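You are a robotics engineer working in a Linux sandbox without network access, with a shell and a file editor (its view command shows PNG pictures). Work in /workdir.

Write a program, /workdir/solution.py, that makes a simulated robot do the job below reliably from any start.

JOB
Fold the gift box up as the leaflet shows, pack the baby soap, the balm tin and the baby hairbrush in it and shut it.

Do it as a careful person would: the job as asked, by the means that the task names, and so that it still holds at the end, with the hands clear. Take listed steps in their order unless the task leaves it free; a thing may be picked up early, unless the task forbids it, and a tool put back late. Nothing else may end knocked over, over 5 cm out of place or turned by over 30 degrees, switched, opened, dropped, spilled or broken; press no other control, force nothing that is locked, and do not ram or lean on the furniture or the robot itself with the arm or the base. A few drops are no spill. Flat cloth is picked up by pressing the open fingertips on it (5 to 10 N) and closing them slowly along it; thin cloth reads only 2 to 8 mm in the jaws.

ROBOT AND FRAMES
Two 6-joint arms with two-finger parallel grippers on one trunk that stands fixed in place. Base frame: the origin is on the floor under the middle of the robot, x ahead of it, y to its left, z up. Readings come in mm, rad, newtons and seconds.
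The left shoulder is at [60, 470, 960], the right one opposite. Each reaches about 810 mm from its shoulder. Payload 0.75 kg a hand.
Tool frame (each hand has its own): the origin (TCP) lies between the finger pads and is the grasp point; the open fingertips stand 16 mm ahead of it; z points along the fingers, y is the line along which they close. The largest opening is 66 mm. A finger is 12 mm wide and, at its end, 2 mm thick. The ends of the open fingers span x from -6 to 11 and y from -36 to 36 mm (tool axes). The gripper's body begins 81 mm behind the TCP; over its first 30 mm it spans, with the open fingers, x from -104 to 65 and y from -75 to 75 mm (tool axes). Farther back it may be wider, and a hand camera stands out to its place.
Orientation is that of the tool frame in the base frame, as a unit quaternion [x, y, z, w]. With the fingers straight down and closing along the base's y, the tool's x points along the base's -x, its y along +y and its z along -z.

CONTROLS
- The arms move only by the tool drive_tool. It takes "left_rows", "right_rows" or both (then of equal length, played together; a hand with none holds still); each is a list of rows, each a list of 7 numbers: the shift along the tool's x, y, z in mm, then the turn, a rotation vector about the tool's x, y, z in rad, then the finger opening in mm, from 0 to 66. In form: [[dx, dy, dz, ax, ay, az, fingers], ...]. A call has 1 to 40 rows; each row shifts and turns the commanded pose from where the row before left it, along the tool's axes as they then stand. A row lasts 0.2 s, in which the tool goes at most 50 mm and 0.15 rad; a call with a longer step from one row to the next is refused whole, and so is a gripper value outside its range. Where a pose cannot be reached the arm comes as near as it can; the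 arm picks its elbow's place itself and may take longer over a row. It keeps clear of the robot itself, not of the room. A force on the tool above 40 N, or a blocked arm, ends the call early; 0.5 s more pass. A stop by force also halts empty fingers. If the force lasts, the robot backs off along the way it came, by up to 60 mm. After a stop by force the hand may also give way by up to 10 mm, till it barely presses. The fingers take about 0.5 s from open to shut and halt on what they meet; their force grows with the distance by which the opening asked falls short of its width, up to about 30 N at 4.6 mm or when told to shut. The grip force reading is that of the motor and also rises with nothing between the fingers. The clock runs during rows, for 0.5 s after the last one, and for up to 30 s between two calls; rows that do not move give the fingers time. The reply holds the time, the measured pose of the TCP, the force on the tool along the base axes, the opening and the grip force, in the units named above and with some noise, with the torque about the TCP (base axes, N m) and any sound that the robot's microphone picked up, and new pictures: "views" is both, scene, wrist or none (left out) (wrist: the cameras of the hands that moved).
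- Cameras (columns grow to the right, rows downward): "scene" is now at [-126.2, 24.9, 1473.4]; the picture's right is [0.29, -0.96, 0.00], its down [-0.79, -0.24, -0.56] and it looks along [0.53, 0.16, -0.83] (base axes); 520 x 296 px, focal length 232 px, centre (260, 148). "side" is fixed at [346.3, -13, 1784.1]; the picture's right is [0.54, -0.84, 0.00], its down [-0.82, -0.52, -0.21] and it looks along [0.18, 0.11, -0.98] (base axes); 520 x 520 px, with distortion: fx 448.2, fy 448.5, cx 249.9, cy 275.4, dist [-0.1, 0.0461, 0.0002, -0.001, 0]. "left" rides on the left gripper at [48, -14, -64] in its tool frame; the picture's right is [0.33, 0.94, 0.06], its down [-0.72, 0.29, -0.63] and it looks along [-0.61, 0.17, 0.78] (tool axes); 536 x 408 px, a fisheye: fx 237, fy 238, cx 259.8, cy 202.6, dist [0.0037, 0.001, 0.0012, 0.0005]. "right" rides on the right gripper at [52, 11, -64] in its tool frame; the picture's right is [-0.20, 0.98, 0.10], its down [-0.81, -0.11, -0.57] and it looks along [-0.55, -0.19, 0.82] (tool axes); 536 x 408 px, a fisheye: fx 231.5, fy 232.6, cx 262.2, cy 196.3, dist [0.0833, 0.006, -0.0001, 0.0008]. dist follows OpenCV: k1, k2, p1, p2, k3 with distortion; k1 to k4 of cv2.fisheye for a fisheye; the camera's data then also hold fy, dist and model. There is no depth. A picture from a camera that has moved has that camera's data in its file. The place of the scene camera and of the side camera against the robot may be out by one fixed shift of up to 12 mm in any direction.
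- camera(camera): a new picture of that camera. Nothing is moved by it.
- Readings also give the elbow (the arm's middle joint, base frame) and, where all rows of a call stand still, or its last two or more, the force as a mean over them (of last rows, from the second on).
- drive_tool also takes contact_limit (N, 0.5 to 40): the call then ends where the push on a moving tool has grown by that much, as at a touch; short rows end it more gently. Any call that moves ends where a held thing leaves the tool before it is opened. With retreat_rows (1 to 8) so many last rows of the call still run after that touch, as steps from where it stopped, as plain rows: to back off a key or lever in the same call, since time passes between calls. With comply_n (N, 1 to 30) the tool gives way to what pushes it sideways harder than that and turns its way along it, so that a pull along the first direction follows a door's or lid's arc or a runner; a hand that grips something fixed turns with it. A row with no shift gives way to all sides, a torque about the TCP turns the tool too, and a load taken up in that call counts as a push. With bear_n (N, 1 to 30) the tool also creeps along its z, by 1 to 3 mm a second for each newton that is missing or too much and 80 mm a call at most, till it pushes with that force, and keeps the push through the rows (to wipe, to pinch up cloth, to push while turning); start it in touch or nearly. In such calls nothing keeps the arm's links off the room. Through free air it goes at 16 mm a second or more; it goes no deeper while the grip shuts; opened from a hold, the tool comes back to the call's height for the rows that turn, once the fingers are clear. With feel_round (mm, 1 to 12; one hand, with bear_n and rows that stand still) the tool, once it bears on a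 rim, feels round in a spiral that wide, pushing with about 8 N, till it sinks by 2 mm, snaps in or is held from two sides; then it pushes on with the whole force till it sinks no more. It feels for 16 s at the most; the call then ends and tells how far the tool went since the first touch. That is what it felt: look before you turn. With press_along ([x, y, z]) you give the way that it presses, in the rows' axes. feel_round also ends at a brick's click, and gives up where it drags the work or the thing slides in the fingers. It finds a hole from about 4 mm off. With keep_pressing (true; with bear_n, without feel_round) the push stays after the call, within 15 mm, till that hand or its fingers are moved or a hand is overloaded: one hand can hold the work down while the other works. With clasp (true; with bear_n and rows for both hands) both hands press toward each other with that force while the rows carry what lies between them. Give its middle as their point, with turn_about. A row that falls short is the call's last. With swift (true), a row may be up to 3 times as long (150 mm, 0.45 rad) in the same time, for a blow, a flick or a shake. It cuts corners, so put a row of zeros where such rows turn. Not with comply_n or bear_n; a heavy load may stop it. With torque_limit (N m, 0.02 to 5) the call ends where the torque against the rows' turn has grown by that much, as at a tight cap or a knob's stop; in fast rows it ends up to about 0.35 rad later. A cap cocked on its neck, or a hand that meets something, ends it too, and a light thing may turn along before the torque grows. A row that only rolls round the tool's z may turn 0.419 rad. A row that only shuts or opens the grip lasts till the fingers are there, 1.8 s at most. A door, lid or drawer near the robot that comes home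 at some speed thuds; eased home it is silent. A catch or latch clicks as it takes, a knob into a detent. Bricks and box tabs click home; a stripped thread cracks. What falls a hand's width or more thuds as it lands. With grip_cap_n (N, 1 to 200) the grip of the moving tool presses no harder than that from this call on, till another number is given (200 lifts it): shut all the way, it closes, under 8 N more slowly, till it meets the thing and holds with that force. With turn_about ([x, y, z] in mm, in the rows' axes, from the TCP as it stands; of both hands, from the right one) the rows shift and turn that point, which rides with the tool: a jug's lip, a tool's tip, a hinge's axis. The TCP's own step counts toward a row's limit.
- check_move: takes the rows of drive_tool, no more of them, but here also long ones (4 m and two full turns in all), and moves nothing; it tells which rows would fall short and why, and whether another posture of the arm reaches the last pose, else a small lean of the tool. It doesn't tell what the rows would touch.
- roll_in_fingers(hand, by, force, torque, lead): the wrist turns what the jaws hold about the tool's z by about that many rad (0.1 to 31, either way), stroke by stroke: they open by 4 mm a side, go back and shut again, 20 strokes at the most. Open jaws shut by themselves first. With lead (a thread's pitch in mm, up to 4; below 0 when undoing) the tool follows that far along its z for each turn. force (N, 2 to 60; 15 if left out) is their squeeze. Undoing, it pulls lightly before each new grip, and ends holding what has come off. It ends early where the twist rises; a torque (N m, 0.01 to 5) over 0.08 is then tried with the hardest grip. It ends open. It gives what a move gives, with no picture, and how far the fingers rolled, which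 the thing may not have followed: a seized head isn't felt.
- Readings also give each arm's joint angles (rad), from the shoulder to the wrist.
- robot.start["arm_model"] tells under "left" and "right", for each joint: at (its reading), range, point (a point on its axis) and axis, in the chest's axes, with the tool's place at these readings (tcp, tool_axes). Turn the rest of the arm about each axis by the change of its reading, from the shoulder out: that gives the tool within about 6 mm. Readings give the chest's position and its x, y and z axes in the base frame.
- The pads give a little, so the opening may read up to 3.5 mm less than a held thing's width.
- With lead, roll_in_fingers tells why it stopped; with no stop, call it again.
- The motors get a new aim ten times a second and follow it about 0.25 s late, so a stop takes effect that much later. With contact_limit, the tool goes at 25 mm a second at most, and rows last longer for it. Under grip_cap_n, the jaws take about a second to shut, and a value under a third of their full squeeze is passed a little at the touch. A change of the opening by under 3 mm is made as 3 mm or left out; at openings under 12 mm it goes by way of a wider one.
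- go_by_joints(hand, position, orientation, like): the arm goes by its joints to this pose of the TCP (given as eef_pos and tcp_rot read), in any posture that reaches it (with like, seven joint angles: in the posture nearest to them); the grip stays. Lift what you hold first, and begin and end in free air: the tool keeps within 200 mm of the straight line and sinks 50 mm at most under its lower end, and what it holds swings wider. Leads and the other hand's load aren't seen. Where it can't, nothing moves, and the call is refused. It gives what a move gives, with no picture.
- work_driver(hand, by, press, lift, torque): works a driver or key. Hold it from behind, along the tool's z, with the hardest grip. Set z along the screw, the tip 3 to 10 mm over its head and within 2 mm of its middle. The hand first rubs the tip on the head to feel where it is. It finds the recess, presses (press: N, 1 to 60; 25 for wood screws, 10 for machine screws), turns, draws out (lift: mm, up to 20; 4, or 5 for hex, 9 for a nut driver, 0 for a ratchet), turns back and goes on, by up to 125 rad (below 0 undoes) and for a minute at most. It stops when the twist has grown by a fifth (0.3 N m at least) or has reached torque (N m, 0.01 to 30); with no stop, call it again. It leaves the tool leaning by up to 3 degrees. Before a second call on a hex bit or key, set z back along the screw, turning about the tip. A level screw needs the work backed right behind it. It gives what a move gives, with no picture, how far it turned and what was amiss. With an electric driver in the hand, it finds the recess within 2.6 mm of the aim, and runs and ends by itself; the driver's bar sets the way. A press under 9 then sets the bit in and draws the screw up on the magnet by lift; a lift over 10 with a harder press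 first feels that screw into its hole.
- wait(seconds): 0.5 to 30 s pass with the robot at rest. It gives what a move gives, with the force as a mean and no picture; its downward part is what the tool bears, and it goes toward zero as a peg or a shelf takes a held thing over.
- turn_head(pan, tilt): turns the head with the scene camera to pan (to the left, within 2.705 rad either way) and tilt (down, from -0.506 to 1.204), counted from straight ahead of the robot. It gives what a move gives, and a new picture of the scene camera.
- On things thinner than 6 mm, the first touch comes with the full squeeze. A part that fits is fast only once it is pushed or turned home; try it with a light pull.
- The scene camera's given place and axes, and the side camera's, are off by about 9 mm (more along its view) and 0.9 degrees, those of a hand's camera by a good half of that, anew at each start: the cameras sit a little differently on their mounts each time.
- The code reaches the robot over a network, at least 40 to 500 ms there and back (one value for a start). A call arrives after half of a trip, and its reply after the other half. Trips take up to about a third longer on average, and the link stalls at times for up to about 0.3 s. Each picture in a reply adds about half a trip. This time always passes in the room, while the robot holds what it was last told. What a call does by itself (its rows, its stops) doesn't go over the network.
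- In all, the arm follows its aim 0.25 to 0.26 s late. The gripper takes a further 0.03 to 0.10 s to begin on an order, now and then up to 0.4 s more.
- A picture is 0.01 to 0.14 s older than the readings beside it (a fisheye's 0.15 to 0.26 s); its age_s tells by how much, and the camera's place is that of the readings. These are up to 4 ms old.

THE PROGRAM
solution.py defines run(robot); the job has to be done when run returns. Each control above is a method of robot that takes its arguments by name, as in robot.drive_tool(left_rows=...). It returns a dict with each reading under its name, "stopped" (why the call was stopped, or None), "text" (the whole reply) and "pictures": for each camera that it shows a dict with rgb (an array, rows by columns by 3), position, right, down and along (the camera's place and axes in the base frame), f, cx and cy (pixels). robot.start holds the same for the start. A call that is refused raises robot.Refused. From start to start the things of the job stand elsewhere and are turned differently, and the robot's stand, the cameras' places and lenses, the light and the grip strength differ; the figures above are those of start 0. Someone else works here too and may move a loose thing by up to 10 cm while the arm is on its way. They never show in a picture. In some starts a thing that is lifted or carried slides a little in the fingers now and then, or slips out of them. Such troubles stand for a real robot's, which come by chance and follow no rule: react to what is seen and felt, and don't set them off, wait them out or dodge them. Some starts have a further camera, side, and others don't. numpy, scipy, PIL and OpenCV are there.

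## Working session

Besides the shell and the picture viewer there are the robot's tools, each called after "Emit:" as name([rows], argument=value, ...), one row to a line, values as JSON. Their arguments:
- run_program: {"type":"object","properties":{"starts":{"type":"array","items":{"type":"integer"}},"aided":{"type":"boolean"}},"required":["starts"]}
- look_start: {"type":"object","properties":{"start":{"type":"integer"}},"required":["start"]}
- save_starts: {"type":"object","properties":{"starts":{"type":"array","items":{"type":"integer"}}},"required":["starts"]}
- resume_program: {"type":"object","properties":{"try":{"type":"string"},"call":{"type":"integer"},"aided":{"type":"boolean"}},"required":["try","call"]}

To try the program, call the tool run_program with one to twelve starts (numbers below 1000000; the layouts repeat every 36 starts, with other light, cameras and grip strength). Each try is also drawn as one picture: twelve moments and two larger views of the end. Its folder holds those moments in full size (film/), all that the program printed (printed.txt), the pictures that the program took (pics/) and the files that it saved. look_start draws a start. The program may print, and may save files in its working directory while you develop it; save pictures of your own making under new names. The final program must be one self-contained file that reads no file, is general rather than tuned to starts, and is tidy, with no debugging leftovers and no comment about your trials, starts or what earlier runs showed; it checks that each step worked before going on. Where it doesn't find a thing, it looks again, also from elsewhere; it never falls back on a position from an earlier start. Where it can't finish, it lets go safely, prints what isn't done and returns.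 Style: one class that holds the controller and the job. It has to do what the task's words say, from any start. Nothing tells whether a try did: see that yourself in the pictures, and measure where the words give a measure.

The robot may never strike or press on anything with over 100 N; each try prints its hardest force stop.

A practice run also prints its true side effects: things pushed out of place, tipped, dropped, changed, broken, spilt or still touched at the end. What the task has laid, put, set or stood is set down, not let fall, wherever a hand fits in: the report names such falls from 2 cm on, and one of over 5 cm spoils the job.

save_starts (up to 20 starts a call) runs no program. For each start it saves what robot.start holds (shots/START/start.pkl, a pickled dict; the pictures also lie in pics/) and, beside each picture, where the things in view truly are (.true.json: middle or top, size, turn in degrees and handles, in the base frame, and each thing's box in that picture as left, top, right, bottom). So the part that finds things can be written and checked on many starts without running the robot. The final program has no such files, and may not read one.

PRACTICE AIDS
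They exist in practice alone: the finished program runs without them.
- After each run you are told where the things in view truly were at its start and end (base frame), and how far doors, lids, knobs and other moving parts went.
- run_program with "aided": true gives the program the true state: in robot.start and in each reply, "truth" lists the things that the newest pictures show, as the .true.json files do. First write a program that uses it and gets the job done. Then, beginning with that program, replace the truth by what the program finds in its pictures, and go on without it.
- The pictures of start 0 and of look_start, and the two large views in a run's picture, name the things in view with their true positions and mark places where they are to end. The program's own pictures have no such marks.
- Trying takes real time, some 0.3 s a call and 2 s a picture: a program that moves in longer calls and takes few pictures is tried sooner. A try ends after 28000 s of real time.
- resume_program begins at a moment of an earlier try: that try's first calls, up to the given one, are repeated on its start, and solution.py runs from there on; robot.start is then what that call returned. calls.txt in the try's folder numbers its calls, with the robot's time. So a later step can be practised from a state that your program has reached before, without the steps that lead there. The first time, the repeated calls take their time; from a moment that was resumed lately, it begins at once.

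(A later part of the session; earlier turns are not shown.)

```bash
cd /workdir && cat src/d_see.py
```

```text
    # ---- Fitting the box and the arms to pictures

    def snap(self, name):
        self.reading = self.robot.wait(seconds=0.5)
        return self.view_of(name, self.robot.camera(camera=name)["pictures"][name])

    def view_of(self, name, picture):
        joints = self.joints(name) if name in ARMS else None
        if name not in self.bracket:
            tcp, rot = forward(name, joints)[:2] if name in ARMS else (WORK_PLACE - TIP, np.eye(3))
            axes = camera_axes(picture)
            self.bracket[name] = (tcp + rot @ TIP - picture["position"]) @ axes, rot.T @ axes
        return self.without_hand(View(name, picture, joints, np.zeros(6), *find_features(picture)))

    def without_hand(self, view):
        if view.name not in self.blind:
            return view
        rims, dots = (found[sample(self.blind[view.name], found) == 0] for found in (view.rims, view.dots))
        return view._replace(rims=rims, dots=dots)

    def eye(self, view):
        """The true place and axes of the camera that took a view."""
        pivot, rot = self.fingertips(view.name, view.joints) if view.name in ARMS else (WORK_PLACE, np.eye(3))
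        (ahead, turned), error = self.bracket[view.name], self.mount[view.name] + view.nudge
        axes = rot @ turned @ Rotation.from_rotvec(error[3:]).as_matrix()
        return pivot - axes @ (ahead + error[:3]), axes

    def pixels(self, view, points):
        place, axes = self.eye(view)
        return to_pixels(view.picture, (points - place) @ axes)

    def find_fingers(self, arm, views):
        """What is dark in all of a hand's views is the hand, and tells where the camera sits against the fingers."""
        light = np.percentile([view.picture["rgb"].max(2) for view in views], 80, axis=0)
        light = cv2.GaussianBlur(light, (0, 0), 0.7)
        dark = cv2.morphologyEx(np.uint8(light < 62), cv2.MORPH_OPEN, disc(3))
        rims, picture, (ahead, axes) = find_rims(dark, light), views[0].picture, self.bracket[arm]
        self.blind[arm] = cv2.dilate(cv2.morphologyEx(dark, cv2.MORPH_CLOSE, disc(31)), disc(13))
        for gate in (50, 35, 20, 10, 6, 4, 4):
            points, normals = finger_outline(picture, TIP - axes @ (ahead + self.mount[arm][:3]), axes)

            def seen(shift):
                return to_pixels(picture, (points - TIP) @ axes + ahead + shift)

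            tree = cKDTree(rims * [1, 1, 2 * gate, 2 * gate])
            gap, near = tree.query(np.c_[seen(self.mount[arm][:3]), 2 * gate * normals])
            self.mount[arm][:3] = least_squares(
                lambda shift: np.r_[((seen(shift) - rims[near, :2]) * normals).sum(1)[gap < gate], shift / 10],
                self.mount[arm][:3], loss="cauchy", f_scale=gate / 5).x
        return (gap < gate).mean()

    def match(self, views, gate):
        ends = edge_ends(self.pose, self.angles)
        return [match_card(view, *self.eye(view), ends, gate) for view in views]

    def misses(self, views, matches):
        ends = edge_ends(self.pose, self.angles)
        return np.concatenate([off_edges(view, *self.eye(view), ends[:, edges], rays)
                               for view, (rays, edges) in zip(views, matches)])

    def support(self, views, gate=3.0):
        """How many rims and dots the card explains as it is believed to be."""
        return np.exp(-2 * (self.misses(views, self.match(views, gate)) / gate) ** 2).sum()

    def fit(self, views, unknowns, gates):
        """Gauss-Newton steps with narrowing gates. An unknown is its holder and key, its expected value and its spread."""
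        count = len(unknowns)
        unknowns = unknowns + [(view.nudge, k, 0, NUDGE[k]) for view in views for k in range(6)]
        for gate in gates:
            matches = self.match(views, gate)
            misses, slopes = self.misses(views, matches), []
            for together in [[unknown] for unknown in unknowns[:count]] + [unknowns[count + k::6] for k in range(6)]:
                for holder, key, _, spread in together:
                    holder[key] += spread / 1000
                slopes.append(1000 * (self.misses(views, matches) - misses))
                for holder, key, _, spread in together:
                    holder[key] -= spread / 1000
            slopes, cuts = np.array(slopes).T, np.cumsum([len(rays) for rays, _ in matches])[:-1]
            slopes = np.hstack([slopes[:, :count], block_diag(*np.split(slopes[:, count:], cuts))])
            weighted = slopes.T / ((gate / 3) ** 2 + misses ** 2)
            strain = np.array([(holder[key] - expected) / spread for holder, key, expected, spread in unknowns])
            doubt = np.linalg.inv(weighted @ slopes + np.eye(len(unknowns)))
            for (holder, key, _, spread), step in zip(unknowns, doubt @ (weighted @ misses + strain)):
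                holder[key] -= spread * step
        return np.sqrt(np.diag(doubt))[:count] * [unknown[3] for unknown in unknowns[:count]]

    def pose_unknowns(self, spread, height=0.01):
        return [(self.pose, k, self.pose[k], s) for k, s in enumerate((spread, spread, height, spread / 200))]

    def arm_unknowns(self):
        unknowns = [(self.mount["scene"], k, 0, s) for k, s in enumerate((15, 15, 15, 0.015, 0.015, 0.015))]
        for arm in ARMS:
            unknowns += [(self.offsets[arm], k, 0, np.radians(s)) for k, s in enumerate((1, 0.6, 0.6, 3, 3, 4))]
            unknowns += [(self.shift[arm], k, 0, s) for k, s in enumerate((12, 4, 3))]
            unknowns += [(self.mount[arm], k, 0, 0.008) for k in (3, 4, 5)]
        return unknowns

    # ---- Finding things on the table

    def from_above(self, view, image, grid):
        """An image of a view as it lies on a level grid."""
        pixels = np.float32(self.pixels(view, grid))
        return cv2.remap(image, pixels[..., 0], pixels[..., 1], cv2.INTER_LINEAR)

    def find_box(self, view):
        """Search the table for the box's outline as the head sees it."""
        middle, found = np.array([450, 150, self.pose[2]]), []
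        grid = level_grid(middle, (420, 780), 4)
        card = self.from_above(view, view.card, grid)
        for yaw in np.radians(np.arange(-80, 81, 5)):
            cover, _ = draw_card(view.picture, *self.eye(view), edge_ends([*middle, yaw], self.angles))
            shape = self.from_above(view, np.float32(cover), grid)
            _, score, _, at = cv2.minMaxLoc(cv2.filter2D(card, -1, shape, borderType=cv2.BORDER_CONSTANT))
            found.append((score / shape.sum(), *grid[at[::-1]][:2], yaw))
        score, *self.pose[[0, 1, 3]] = max(found)
        self.fit([view], self.pose_unknowns(30), (8, 5, 3, 2, 2))
        return score

    def find_table(self, view):
        """The near and side edges of the table: round the box and round the largest stretch that shows no edges."""
        light = np.log(np.float32(view.picture["rgb"]) + 20)
        edges = np.linalg.norm(cv2.GaussianBlur(light, (0, 0), 1) - cv2.GaussianBlur(light, (0, 0), 2), axis=2)
        grid = level_grid(np.array([400, 0, self.pose[2]]), (180, 620), 4)
        calm = np.uint8(self.from_above(view, cv2.GaussianBlur(edges, (0, 0), 1.2) + (view.card >= 0), grid) < 0.026)
        _, parts = cv2.connectedComponents(cv2.erode(calm, disc(11), borderValue=0))
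        largest = np.bincount(parts[(parts > 0) & (abs(grid[..., 1]) < 400)]).argmax()
        card = edge_ends(self.pose, self.angles)[0]
        points = np.vstack([grid[cv2.dilate(np.uint8(parts == largest), disc(19)) > 0], card - 15 * unit(card - self.pose[:3])])
        sides = ConvexHull(points[:, :2]).equations
        self.table = sides[sides[:, 0] < 0.35]

    def on_table(self, points):
        """How far within the table's outline points are."""
        return -(points[..., :2] @ self.table[:, :2].T + self.table[:, 2]).max(-1)

    def find_leaflet(self, view):
        """Where the leaflet stands, from the two large green drawings that are side by side at its foot."""
        place, axes = self.eye(view)
        cover, _ = draw_card(view.picture, place, axes, edge_ends(self.pose, self.angles))
        count, parts = cv2.connectedComponents(np.uint8((view.card > 0) & (cv2.dilate(cover, disc(7)) == 0)))
        rays = [to_rays(view.picture, np.argwhere(parts == k)[:, ::-1]) @ axes.T for k in range(1, count)]
        patches = [place + r * (self.pose[2] - place[2]) / r[:, 2:] for r in rays]
        patches = sorted((p for p in patches if np.linalg.norm(p[0] - self.pose[:3]) < 800), key=len)[-2:]
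        if len(patches) == 2:
            middle, across = (patches[0].mean(0) + patches[1].mean(0)) / 2, patches[0].mean(0) - patches[1].mean(0)
            back = unit(np.cross(Z, across) * (np.cross(Z, across) @ (middle - place)))
            foot = middle + back * (((np.vstack(patches) - middle) @ back).min() - 12)
            grid = product((0, 40), np.linspace(-1.1, 1.1, 22), np.linspace(0, 270, 13))
            self.leaflet = foot + np.array(list(grid)) @ [back, across, Z + 0.1 * back]

    def sightings(self, view, name, middle, reach, cell, headings):
        """The places that look most like a thing, as (likeness, thing), best first."""
        grid, place = level_grid(np.r_[middle[:2], self.pose[2] + SIZES[name][2] - 1], reach, cell), self.eye(view)[0]
        image, bare = self.from_above(view, tints(view.picture["rgb"]), grid), np.uint8(view.card < 0)
        for points in [self.leaflet] + [outline_of(thing) for other, thing in self.things.items() if other != name]:
            if len(points):
                cv2.fillConvexPoly(bare, cv2.convexHull(np.int32(self.pixels(view, points) + 0.5)), 0)
        bare = np.float32(self.from_above(view, cv2.erode(bare, disc(7)), grid) & (self.on_table(grid) > -50))
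        calm = bare[..., None] * (1.01 - image[..., 3:])
        ground, share = (cv2.GaussianBlur(part, (0, 0), 40 / cell) for part in (image * calm, calm))
        image = (image - ground / (share[..., None] + 1e-6)) * bare[..., None]
        slant = (middle - place) / (place[2] - middle[2])
        scores = np.array([likeness(image, *draw_thing(name, heading, slant, cell)) for heading in headings])
        best = scores.max(0) * bare * np.interp(self.on_table(grid), (-30, -20, 8, 16), (0, 0.7, 0.7, 1))
        peaks = sorted(map(tuple, np.argwhere((best == cv2.dilate(best, disc(15))) & (best > 0.3))), key=lambda at: -best[at])
        return [(best[at], Thing(grid[at] - SIZES[name][2] / 2 * Z, headings[scores[:, at[0], at[1]].argmax()], np.array(SIZES[name])))
                for at in peaks[:5]]

    # ---- Looking

    def head_view(self):
        for arm in sorted(ARMS, key=lambda arm: -self.fingertips(arm)[0][2]):
            self.park(arm)
        return self.snap("scene")

    def outlooks(self, eyes, points):
        """Options for holding an open hand's camera at one of these (cost, place), by how many points it sees."""
        return [(own + cost / 2 + 15 * (1 - share), [Way(eye + rot @ EYE_TO_TIP, rot, 66.0)], None) for own, eye in eyes
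                for rot, cost, share in zip(ANY_TURNS, ANY_COSTS, in_sight(unit(points - eye) @ ANY_TURNS).mean(1))
                if share > 0.3]

    def hand_view(self, eye, points, arms=ARMS):
        eyes = [(np.hypot(x, y) / 12, np.add(eye, (x, y, 0))) for x, y in product((-90, -45, 0, 45, 90), repeat=2)]
        _, arm, (_, (way,), _) = self.choose(self.outlooks(eyes, points), self.standing(), arms)
        self.park(OTHER[arm])
        self.reach(arm, way)
        return self.snap(arm)

    def calibrate(self, count, heights):
        """Look at the flat box in unlike postures, to learn how the arms and cameras differ from their readings."""
        views = [self.head_view()]
        self.find_box(views[0])
        before, outline = self.pose.copy(), edge_ends(np.zeros(4), self.angles)[0]
        eyes = self.in_box(np.array(list(product((300, 390, 480), range(-150, 351, 100), self.pose[2] + np.array(heights)))))
        options = self.outlooks([(np.hypot(eye[0], eye[1] - 60) / 80, eye) for eye in eyes], outline[::2])
        for arm in ARMS:
            costs, _, postures = zip(*self.rate(arm, options, ()))
            costs, postures, apart, own = np.array(costs), np.array(postures), 3.0, []
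            for _ in range(count):
                q = postures[np.argmax(apart - costs / 5)]
                apart = np.minimum(apart, np.linalg.norm((postures - q) * [3, 3, 2, 1, 1.5, 0.7], axis=1))
                self.forget_lag(arm, np.r_[18:24])
                self.travel(arm, q, 66.0)
                self.learn_lag(arm)
                own.append(self.snap(arm))
            self.park(arm)
            self.find_fingers(arm, own)
            views += map(self.without_hand, own)
        self.find_box(self.head_view())
        if np.linalg.norm(self.pose - before) > 5:
            raise Setback("the box was moved")
        self.fit(views, self.pose_unknowns(30, 30) + self.arm_unknowns(), (80, 70, 60, 45, 30, 20, 12, 8, 5, 3, 3))
        for arm in ARMS:
            if np.median([self.support([view]) for view in views if view.name == arm]) < 40:
                raise Setback("a hand's pictures do not fit the box")

    def scan(self, views, name, angles, pull=0.0):
        """Set a hinge to the angle that explains the views best."""
        before, scores = self.angles[name], []
        for self.angles[name] in angles:
            scores.append(self.support(views, 4) - pull * abs(self.angles[name] - before))
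        self.angles[name] = float(angles[np.argmax(scores)])

    def look(self, *moved):
        """Find the box, and measure its pose and its hinges, of which the named ones may be anywhere."""
        head, before = self.head_view(), self.pose.copy()
        self.find_box(head)
        if np.linalg.norm((self.pose - before) * [1, 1, 1, 200]) < 10:
            self.pose = before
        outline = edge_ends(np.zeros(4), self.angles)[0]
        height = 195 + max(0, outline[:, 2].max() - 70)
        views = [self.hand_view((0, y, height), outline[abs(outline[:, 1] - y) < 180]) for y in (-20, 190)]
        self.measure(views, moved)
        return head

    def measure(self, views, moved):
        def hinges(names, spread):
            return [(self.angles, name, self.angles[name], spread) for name in names]

        others = [name for name in self.standing() if name not in moved]
        self.fit(views, self.pose_unknowns(8), (20, 12, 7, 4))
        for name in moved + moved[:-1]:
            self.scan(views, name, np.arange(-45 if "ear" in name else 0, 121, 3), 0.03)
        self.fit(views, self.pose_unknowns(4) + hinges(moved, 5) + hinges(others, 2), (6, 4, 3, 2))
```

```bash
cd /workdir && cat src/e_fold.py
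```

```text
    # ---- Folding

    def hold_down(self, arm, hold, force):
        above, down = hold
        self.reach(arm, above)
        self.move({arm: [Way(down.tip + 7 * Z, down.rot)]})
        self.settle(arm, within=2.5)
        down = down._replace(push=-force * Z)
        self.move({arm: [down]}, pace=4)
        return down

    def here(self, arm):
        tip, rot = self.fingertips(arm)
        return Way(self.in_box(tip), spin(Z, -self.pose[3]) @ rot, self.grip[arm])

    def withdraw(self, *arms, by=70.0):
        """Ease off where the hands are, then lift them."""
        self.move({arm: [shifted(self.here(arm), lift * Z) for lift in (0, 10, by)] for arm in arms})

    def plan_bite(self, name):
        middle, out, width, places = FLAT_FOLDS[name]
        options = []
        for place, sway, roll in product(places, (-36, -27, -15, 0, 15, 27, 36), (-90, 90)):
            jaws = Jaws(middle + place * np.cross(Z, out), out, pointing(bearing(-out), 0, sway, roll))
            ways = [astride(jaws, *at) for at in ((width - 62, -2, 66), (-35, BITE_TILT, 50), (-44, 25, 20))]
            options.append(((sway / 15) ** 2 + (place / 70) ** 2, [shifted(ways[0], 70 * Z), *ways], jaws))
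        return self.choose(options, self.standing(but=[name]))

    def heel(self, arm, jaws):
        """How far out from the crease the inner finger stands."""
        here = self.here(arm)
        across = here.rot[:, 1] * np.sign(here.rot[:, 1] @ jaws.out)
        return (here.tip - self.opening(arm) / 2 * across - jaws.crease) @ jaws.out

    def opening(self, arm):
        return self.reading[arm + "_grip_width"]

    def bite(self, name, goal):
        """With one finger pressing beside the crease, squeeze a panel's edge with the other and roll it over."""
        _, arm, (_, _, jaws) = self.plan_bite(name)
        width, angle = FLAT_FOLDS[name][2], self.angles[name] + (name == "inner wall") * self.angles["wall top"]
        edge, height = width * np.cos(np.radians(angle)) + angle / 30, width * np.sin(np.radians(angle))
        level, press = astride(jaws, max(edge - 62, -width - 2), -2.6 if angle < 6 else 1, 66), BITE_PRESS
        self.park(OTHER[arm])
        self.reach(arm, shifted(level, 70 * Z))
        self.move({arm: [shifted(level, (6 + height) * Z)]})
        self.settle(arm)
        if height > 3:
            self.move({arm: [shifted(level, 5 * Z)]}, pace=15)
        self.move({arm: [level, level._replace(push=-press * Z)]}, pace=3)
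        if angle < 6:
            for tilt, cap in ((-2.6, 9), (0.5, 9), (6, 12), (15, 14), (24, 14), (BITE_TILT, 13)):
                press += 0.6 * (BITE_PRESS - self.reading[arm + "_force"][2])
                way = astride(jaws, self.heel(arm, jaws), tilt, self.opening(arm) - 3 * (tilt < 0))
                self.move({arm: [way._replace(grip=width - 1, push=-press * Z - 3 * jaws.out)] * (4 if tilt < 0 else 1)},
                          pace=0.7 if tilt > 1 else 1.5, grip_cap_n=cap)
                if self.opening(arm) < width + 0.5:
                    break
        else:
            if angle <= 30:
                steps = [(1, 9), (10, 11), (22, 12), (BITE_TILT, 12)]
            else:
                steps = [(1, 9), (15, 16)] + [(BITE_TILT, 20)] * 2 + [(min(BITE_TILT, 185 - goal), 20)] * (angle > 50)
            for n, (tilt, cap) in enumerate(steps):
                heel, opening = self.heel(arm, jaws), self.opening(arm)
                if angle <= 30 and opening < edge + 0.5:
                    break
                least = max(opening - 13, 19, -heel * np.sin(np.radians(goal)) / np.sin(np.radians(goal - BITE_TILT)) - 3,
                            (edge + 1) * (angle <= 30))
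                way = astride(jaws, heel, tilt, max(least, opening - np.interp(angle, (20, 45), (0 if n else 3, 13))))
                self.move({arm: [way._replace(grip=least, push=-press * Z)] * (1 if n else 4)},
                          pace=np.interp(angle, (5, 25), (1.2, 3)), grip_cap_n=cap)
        heel, opening = self.heel(arm, jaws), self.opening(arm)
        ways = [astride(jaws, heel, tilt, wider)._replace(push=-10 * Z) for wider in np.r_[opening:66:5, 66]]
        self.move({arm: [ways[0]._replace(grip=self.grip[arm]), *ways]})
        self.withdraw(arm)

    def plan_ear(self, name, angle=156):
        side = PANELS[name].parent
        (up, inward), out = self.side_axes(side), unit(PANELS[name].hinge)
        crease, options = PANELS[side].hinge + PANELS[name].hinge + 29 * up, []
        sweep = np.radians(np.linspace(self.angles[name] - 18, angle, 10))
        for rot, cost in zip(ANY_TURNS, ANY_COSTS):
            ends = np.vstack([finger_section(rot, up, 18), finger_section(rot, up, -5)])
            ways = []
            for a in sweep:
                radial, ahead = np.cos(a) * out + np.sin(a) * inward, np.cos(a) * inward - np.sin(a) * out
                tip = crease + (38 - ends.mean(0) @ radial) * radial - ((ends @ ahead).max() + CARD / 2) * ahead
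                ways.append(Way(tip, rot, 0.0, 1.4 * ahead * bool(ways)))
            ways = [Way(ways[0].tip + 50 * Z, rot), *ways]
            options.append((cost, ways[:2] + ways[4::3], ways))
        return self.pairs(options, [name], lambda arm: self.holds(arm, [(0, -out[1] * y) for y in (30, 55)], side), side)[0]

    def fold_ear(self, name):
        _, arm, (_, _, ways), hold = self.plan_ear(name)
        self.park(arm)
        self.hold_down(OTHER[arm], hold, 10)
        self.reach(arm, ways[0])
        self.settle(arm, within=2.5)
        self.move({arm: ways[1:2]}, pace=15)
        self.move({arm: ways[2:-1]}, pace=7)
        self.track(arm, ways[-1:] * 2, pace=7)
        self.move({arm: [way._replace(push=ZERO) for way in ways[-2:-7:-1]]}, pace=12)
        self.withdraw(arm, by=55)
        self.withdraw(OTHER[arm])

    def true_side(self, side):
        """Set a side wall upright by pressing one of its ears down to the floor."""
        frames, options = panel_frames(np.zeros(4), self.angles), []
        for name, panel in PANELS.items():
            if panel.parent == side:
                spot = frames[name][1] + frames[name][0] @ (133.6 * unit(PANELS[side].hinge) + 120 * unit(panel.hinge))
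                for rot, cost in zip(ANY_TURNS, ANY_COSTS):
                    if abs(rot[1, 0]) > 0.85 and abs(rot[2, 0]) < 0.1:
                        down = Way(np.r_[spot[:2], 45.5 + overhang(rot)], rot)
                        options.append((cost, [shifted(down, 45 * Z), down], None))
        _, arm, (_, (above, down), _) = self.choose(options, self.standing(but=[side]))
        self.park(OTHER[arm])
        self.reach(arm, above)
        self.move({arm: [shifted(down, 13 * Z)]})
        self.settle(arm)
        self.move({arm: [down._replace(push=-2 * Z)]}, pace=3)
        self.withdraw(arm)

    def plan_front(self, path):
        """A hand that takes its leading fingertip along a path round the front crease, and one that holds the box."""
        options = []
        for x, sway, roll in product((-35, 0, 35), (-32, -16, 0, 16, 32), (-90, 90)):
            ways = []
            for y, z, lean, grip, *push in path:
                rot = turn(X, lean) @ pointing(90, 0, sway, roll)
                tip = PANELS["front wall"].hinge + [x, y, z + overhang(rot)] - grip / 2 * turn(X, lean) @ Y
                ways.append(Way(tip, rot, grip, np.r_[0, push]))
            ways = [shifted(ways[0], 60 * Z), *ways]
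            options.append(((sway / 22) ** 2 + (x / 50) ** 2, ways[-1::-2], ways))
        spots = list(product((-45, -25, 0, 25, 45), (10, 35, 55)))
        return self.pairs(options, FRONT, lambda arm: [h for h in self.holds(arm, spots) if h[1][0].rot[2, 2] < -0.78])[0]

    def begin_front(self, path, force):
        cost, arm, (_, _, ways), hold = self.plan_front(path)
        self.park(arm)
        self.hold_down(OTHER[arm], hold, force)
        self.reach(arm, ways[0])
        self.move({arm: ways[1:2]}, grip_cap_n=200)
        self.settle(arm, within=2)
        return arm, ways[2:]

    def front_edge(self):
        rot, shift = panel_frames(np.zeros(4), self.angles)["inner wall"]
        return (shift + rot @ [0, -195, 0] - PANELS["front wall"].hinge)[1:]

    def raise_front(self):
        """Take the inner wall's edge on a fingertip round the front crease."""
        y, z = self.front_edge()
        below = min(z - 1.5, 12)
        path = [(y - 14, z - below, 28, 0, 0, 0), (y - 1, z - below, 28, 0, 4, 0)]
        for a in np.radians(np.arange(bearing([-y, z]) + 14, 108, 12)):
            path.append((-92 * np.cos(a) - 2, 92 * np.sin(a) - below, 28, 0, np.interp(a, (0.4, 1), (5, 2)), 0))
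        arm, ways = self.begin_front(path, 16)
        for way in ways:
            self.track(arm, [way])
        self.move({arm: [shifted(way, 15 * Z)._replace(push=ZERO) for way in ways[-2:-5:-1]]})
        self.withdraw(arm, by=40)
        self.withdraw(OTHER[arm])

    def roll_front(self):
        """One finger takes the inner wall over the ears and down, while the other backs the front wall."""
        y, z = self.front_edge()
        arc = np.radians(np.linspace(self.angles["front wall"] + 8, 86, 4))
        path = [(y - 16, 66 * np.sin(arc[0]), 30, 44, 0, 0)] + [(-66 * np.cos(a), 66 * np.sin(a), 30, 44, 2, 0) for a in arc]
        arm, ways = self.begin_front(path + TUCK_PATH, 17)
        for way in ways:
            self.track(arm, [way])
        for grip in (19, 13, 7, 0):
            way = shifted(ways[-1], (max(grip + 4, 9) - ways[-1].grip) / 2 * Y)
            self.move({arm: [way._replace(grip=grip, push=ZERO)] * 3})
        base = self.here(arm)
        self.move({arm: [base._replace(push=-9 * Y)] * 2})
        for grip in (13, 17, 21, 25):
            way = shifted(base, -(grip - 8.4) / 2 * Y)._replace(grip=grip, push=-9 * Y)
            self.move({arm: [way] * 3})
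        for force in range(8, -7, -1):
            self.move({arm: [way._replace(push=-force * Y)] * 8})
        self.move({arm: [self.here(arm)._replace(grip=66.0)] * 4}, grip_cap_n=200)
        self.withdraw(arm)
        self.withdraw(OTHER[arm])

    def press_front(self, x):
        """Press the rolled wall's crest, so that its tabs go into their slots."""
        options = []
        for rot, cost in zip(ANY_TURNS, ANY_COSTS):
            if abs(rot[1, 0]) > 0.85 and abs(rot[2, 0]) < 0.1:
                down = Way(np.array([x, -86, WALL + 3 + overhang(rot)]), rot)
                options.append((cost, [shifted(down, 45 * Z), down], None))
        _, arm, (_, (above, down), _) = self.choose(options, self.standing(but=FRONT))
        self.park(OTHER[arm])
        self.hold_down(arm, (above, down), 5)
        for force in (5, 12, 19, 26, 33):
            self.move({arm: [down._replace(push=-force * Z)]})
        self.withdraw(arm)

    # ---- The lid

    def plan_raise(self):
        options, hinge = [], PANELS["back wall"].hinge
        for x, (goal, lean), sway, roll in product((-78, 78), ((86, 30), (76, 20), (64, 8)), (-8, 4, 16), (0, 180)):
            ways = [Way(hinge + turn(X, back) @ [x, 116, 24],
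                        turn(X, lean * back / goal) @ pointing(90, 0, sway * np.sign(-x), roll))
                    for back in np.linspace(self.angles["back wall"], goal, 9)]
            grasp = ways[0]._replace(grip=36.0)
            options.append(((86 - goal) / 4 + (sway / 12 - 0.3) ** 2, [shifted(grasp, 60 * Z), grasp, *ways[2::3]], ways))
        return self.pairs(options, ["back wall"], lambda arm: self.holds(arm, list(product((-40, 0, 40), (-45, -25)))))[0]

    def raise_lid(self):
        """Pinch a wing lightly, so that it can pivot, and lift the lid, which folds the back wall up."""
        cost, arm, (_, (above, grasp, *_), ways), hold = self.plan_raise()
        self.park(arm)
        self.hold_down(OTHER[arm], hold, 16)
        self.reach(arm, above)
        self.settle(arm, within=2.5)
        self.move({arm: [grasp]}, pace=15)
        self.move({arm: ways[:1] * 6}, grip_cap_n=9)
        self.move({arm: [way._replace(push=np.cross(X, unit(way.tip - 91.5 * Y)) * 1.5) for way in ways[1:]]}, pace=8)
        self.move({arm: ways[-2:-6:-1]}, pace=12)
        inward = -np.sign(grasp.tip[0]) * X
        self.move({arm: [shifted(ways[-5], by * inward)._replace(grip=30.0) for by in (8, 19, 19, 0)]}, grip_cap_n=200)
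        self.move({arm: [shifted(self.here(arm), [0, -30, 50])]})
        self.withdraw(arm)
        self.withdraw(OTHER[arm])

    def behind_lid(self, rot, x, back, lid):
        """The way that has shut fingers against the lid's far edge or its outer face."""
        axes, shift = panel_frames(np.zeros(4), {"back wall": back, "lid": lid})["lid"]
        edge, inward = shift + axes @ [x, 315.9, 0], axes[:, 2]
        tip = edge - np.interp(back + lid, (110, 142, 160), (25, 117, 114)) * axes[:, 1]
        if back + lid < 90:
            below = min(25, edge[2] - overhang(rot) - 2)
            tip = edge - below * Z - finger_section(rot, Z, below)[:, 1].min() * Y
        depth = ((tip - edge + finger_section(rot, Z, -9)) @ inward).max() + CARD / 2
        return Way(tip - max(depth, 0) * inward, rot, 0.0, 1.2 * inward)

    def tucks(self, arm):
        """Options for taking the flap's edge on a finger in over the front wall's crest."""
        rot, shift = panel_frames(np.zeros(4), {**self.angles, "back wall": 90, "lid": 70})["flap"]
        edge, options = shift + rot @ (356 * Y), []
        for sway, (roll, lean) in product((-30, -15, 0, 15, 30), ((180, 22), (90, 27), (-90, 27))):
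            rot = turn(X, lean) @ pointing(90, 0, sway, roll)
            face = finger_section(rot, Z, 14)[:, 1].max()
            start, end = edge - [0, face + 9, 14], np.array([0, -77 - face, WALL + 5 + overhang(rot)])
            ways = [Way(start + [0, -45, 25], rot), Way(end, rot, 0.0, 4 * Y), Way(start, rot), Way(start + 9 * Y, rot, 0.0, 2 * Y)]
            options.append(((sway / 22) ** 2 + (abs(roll) == 90), ways, None))
        return options

    def plan_shut(self):
        back, lid = self.angles["back wall"], self.angles["lid"]
        path = [(a, lid) for a in np.linspace(back, 90, 5)] + [(90, a) for a in (*np.linspace(lid, 36, 4)[1:], 44, 52, 61, 70, 84, 91)]
        options = []
        for sway, roll in product((-30, -15, 0, 15, 30), (90, -90)):
            ways = []
            for at in path:
                tilt = turn(X, -np.interp(sum(at), (60, 120), (38, 28)))
                way = self.behind_lid(tilt @ pointing(-90, 0, sway, roll), 0, *at)
                ways.append(shifted(way, 33 * tilt @ Y)._replace(grip=66.0))
            start = shifted(ways[0], 45 * Y)._replace(push=ZERO)
            ways = [shifted(start, 90 * Z), start, *ways]
            options.append(((sway / 22) ** 2, ways[-1::-2], ways))
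        return self.pairs(options, ["back wall"], self.tucks)[0]

    def shut_lid(self):
        cost, arm, (_, _, ways), (ready, tucked, *approach) = self.plan_shut()
        other = OTHER[arm]
        self.park(arm)
        crest = Way(np.array([0, -88, WALL + CARD / 2 + overhang(ready.rot)]), ready.rot)
        self.hold_down(other, (shifted(crest, 60 * Z), crest), 14)
        self.move({other: [crest._replace(push=3 * Y - 14 * Z)]})
        self.reach(arm, ways[0])
        self.move({arm: ways[1:2]})
        self.move({arm: ways[2:-6]}, pace=10)
        self.withdraw(other, by=25)
        self.move({other: [ready]})
        for way in ways[-6:-2]:
            self.move({arm: [way]}, pace=10)
        self.track(arm, ways[-3:-2] * 2)
        self.move({other: approach[:1]})
        self.settle(other, within=2)
        self.move({other: [approach[1], tucked]}, pace=4)
        self.move({arm: [ways[-2]._replace(push=-10 * Z)]}, pace=3)
        self.move({other: [Way(tucked.tip + [0, -20, 8], tucked.rot), ready]})
        self.move({arm: [ways[-1]._replace(push=-16 * Z)]}, pace=3)
        self.move({arm: [shifted(self.here(arm), [0, 10, 10])]})
        self.withdraw(arm)
```

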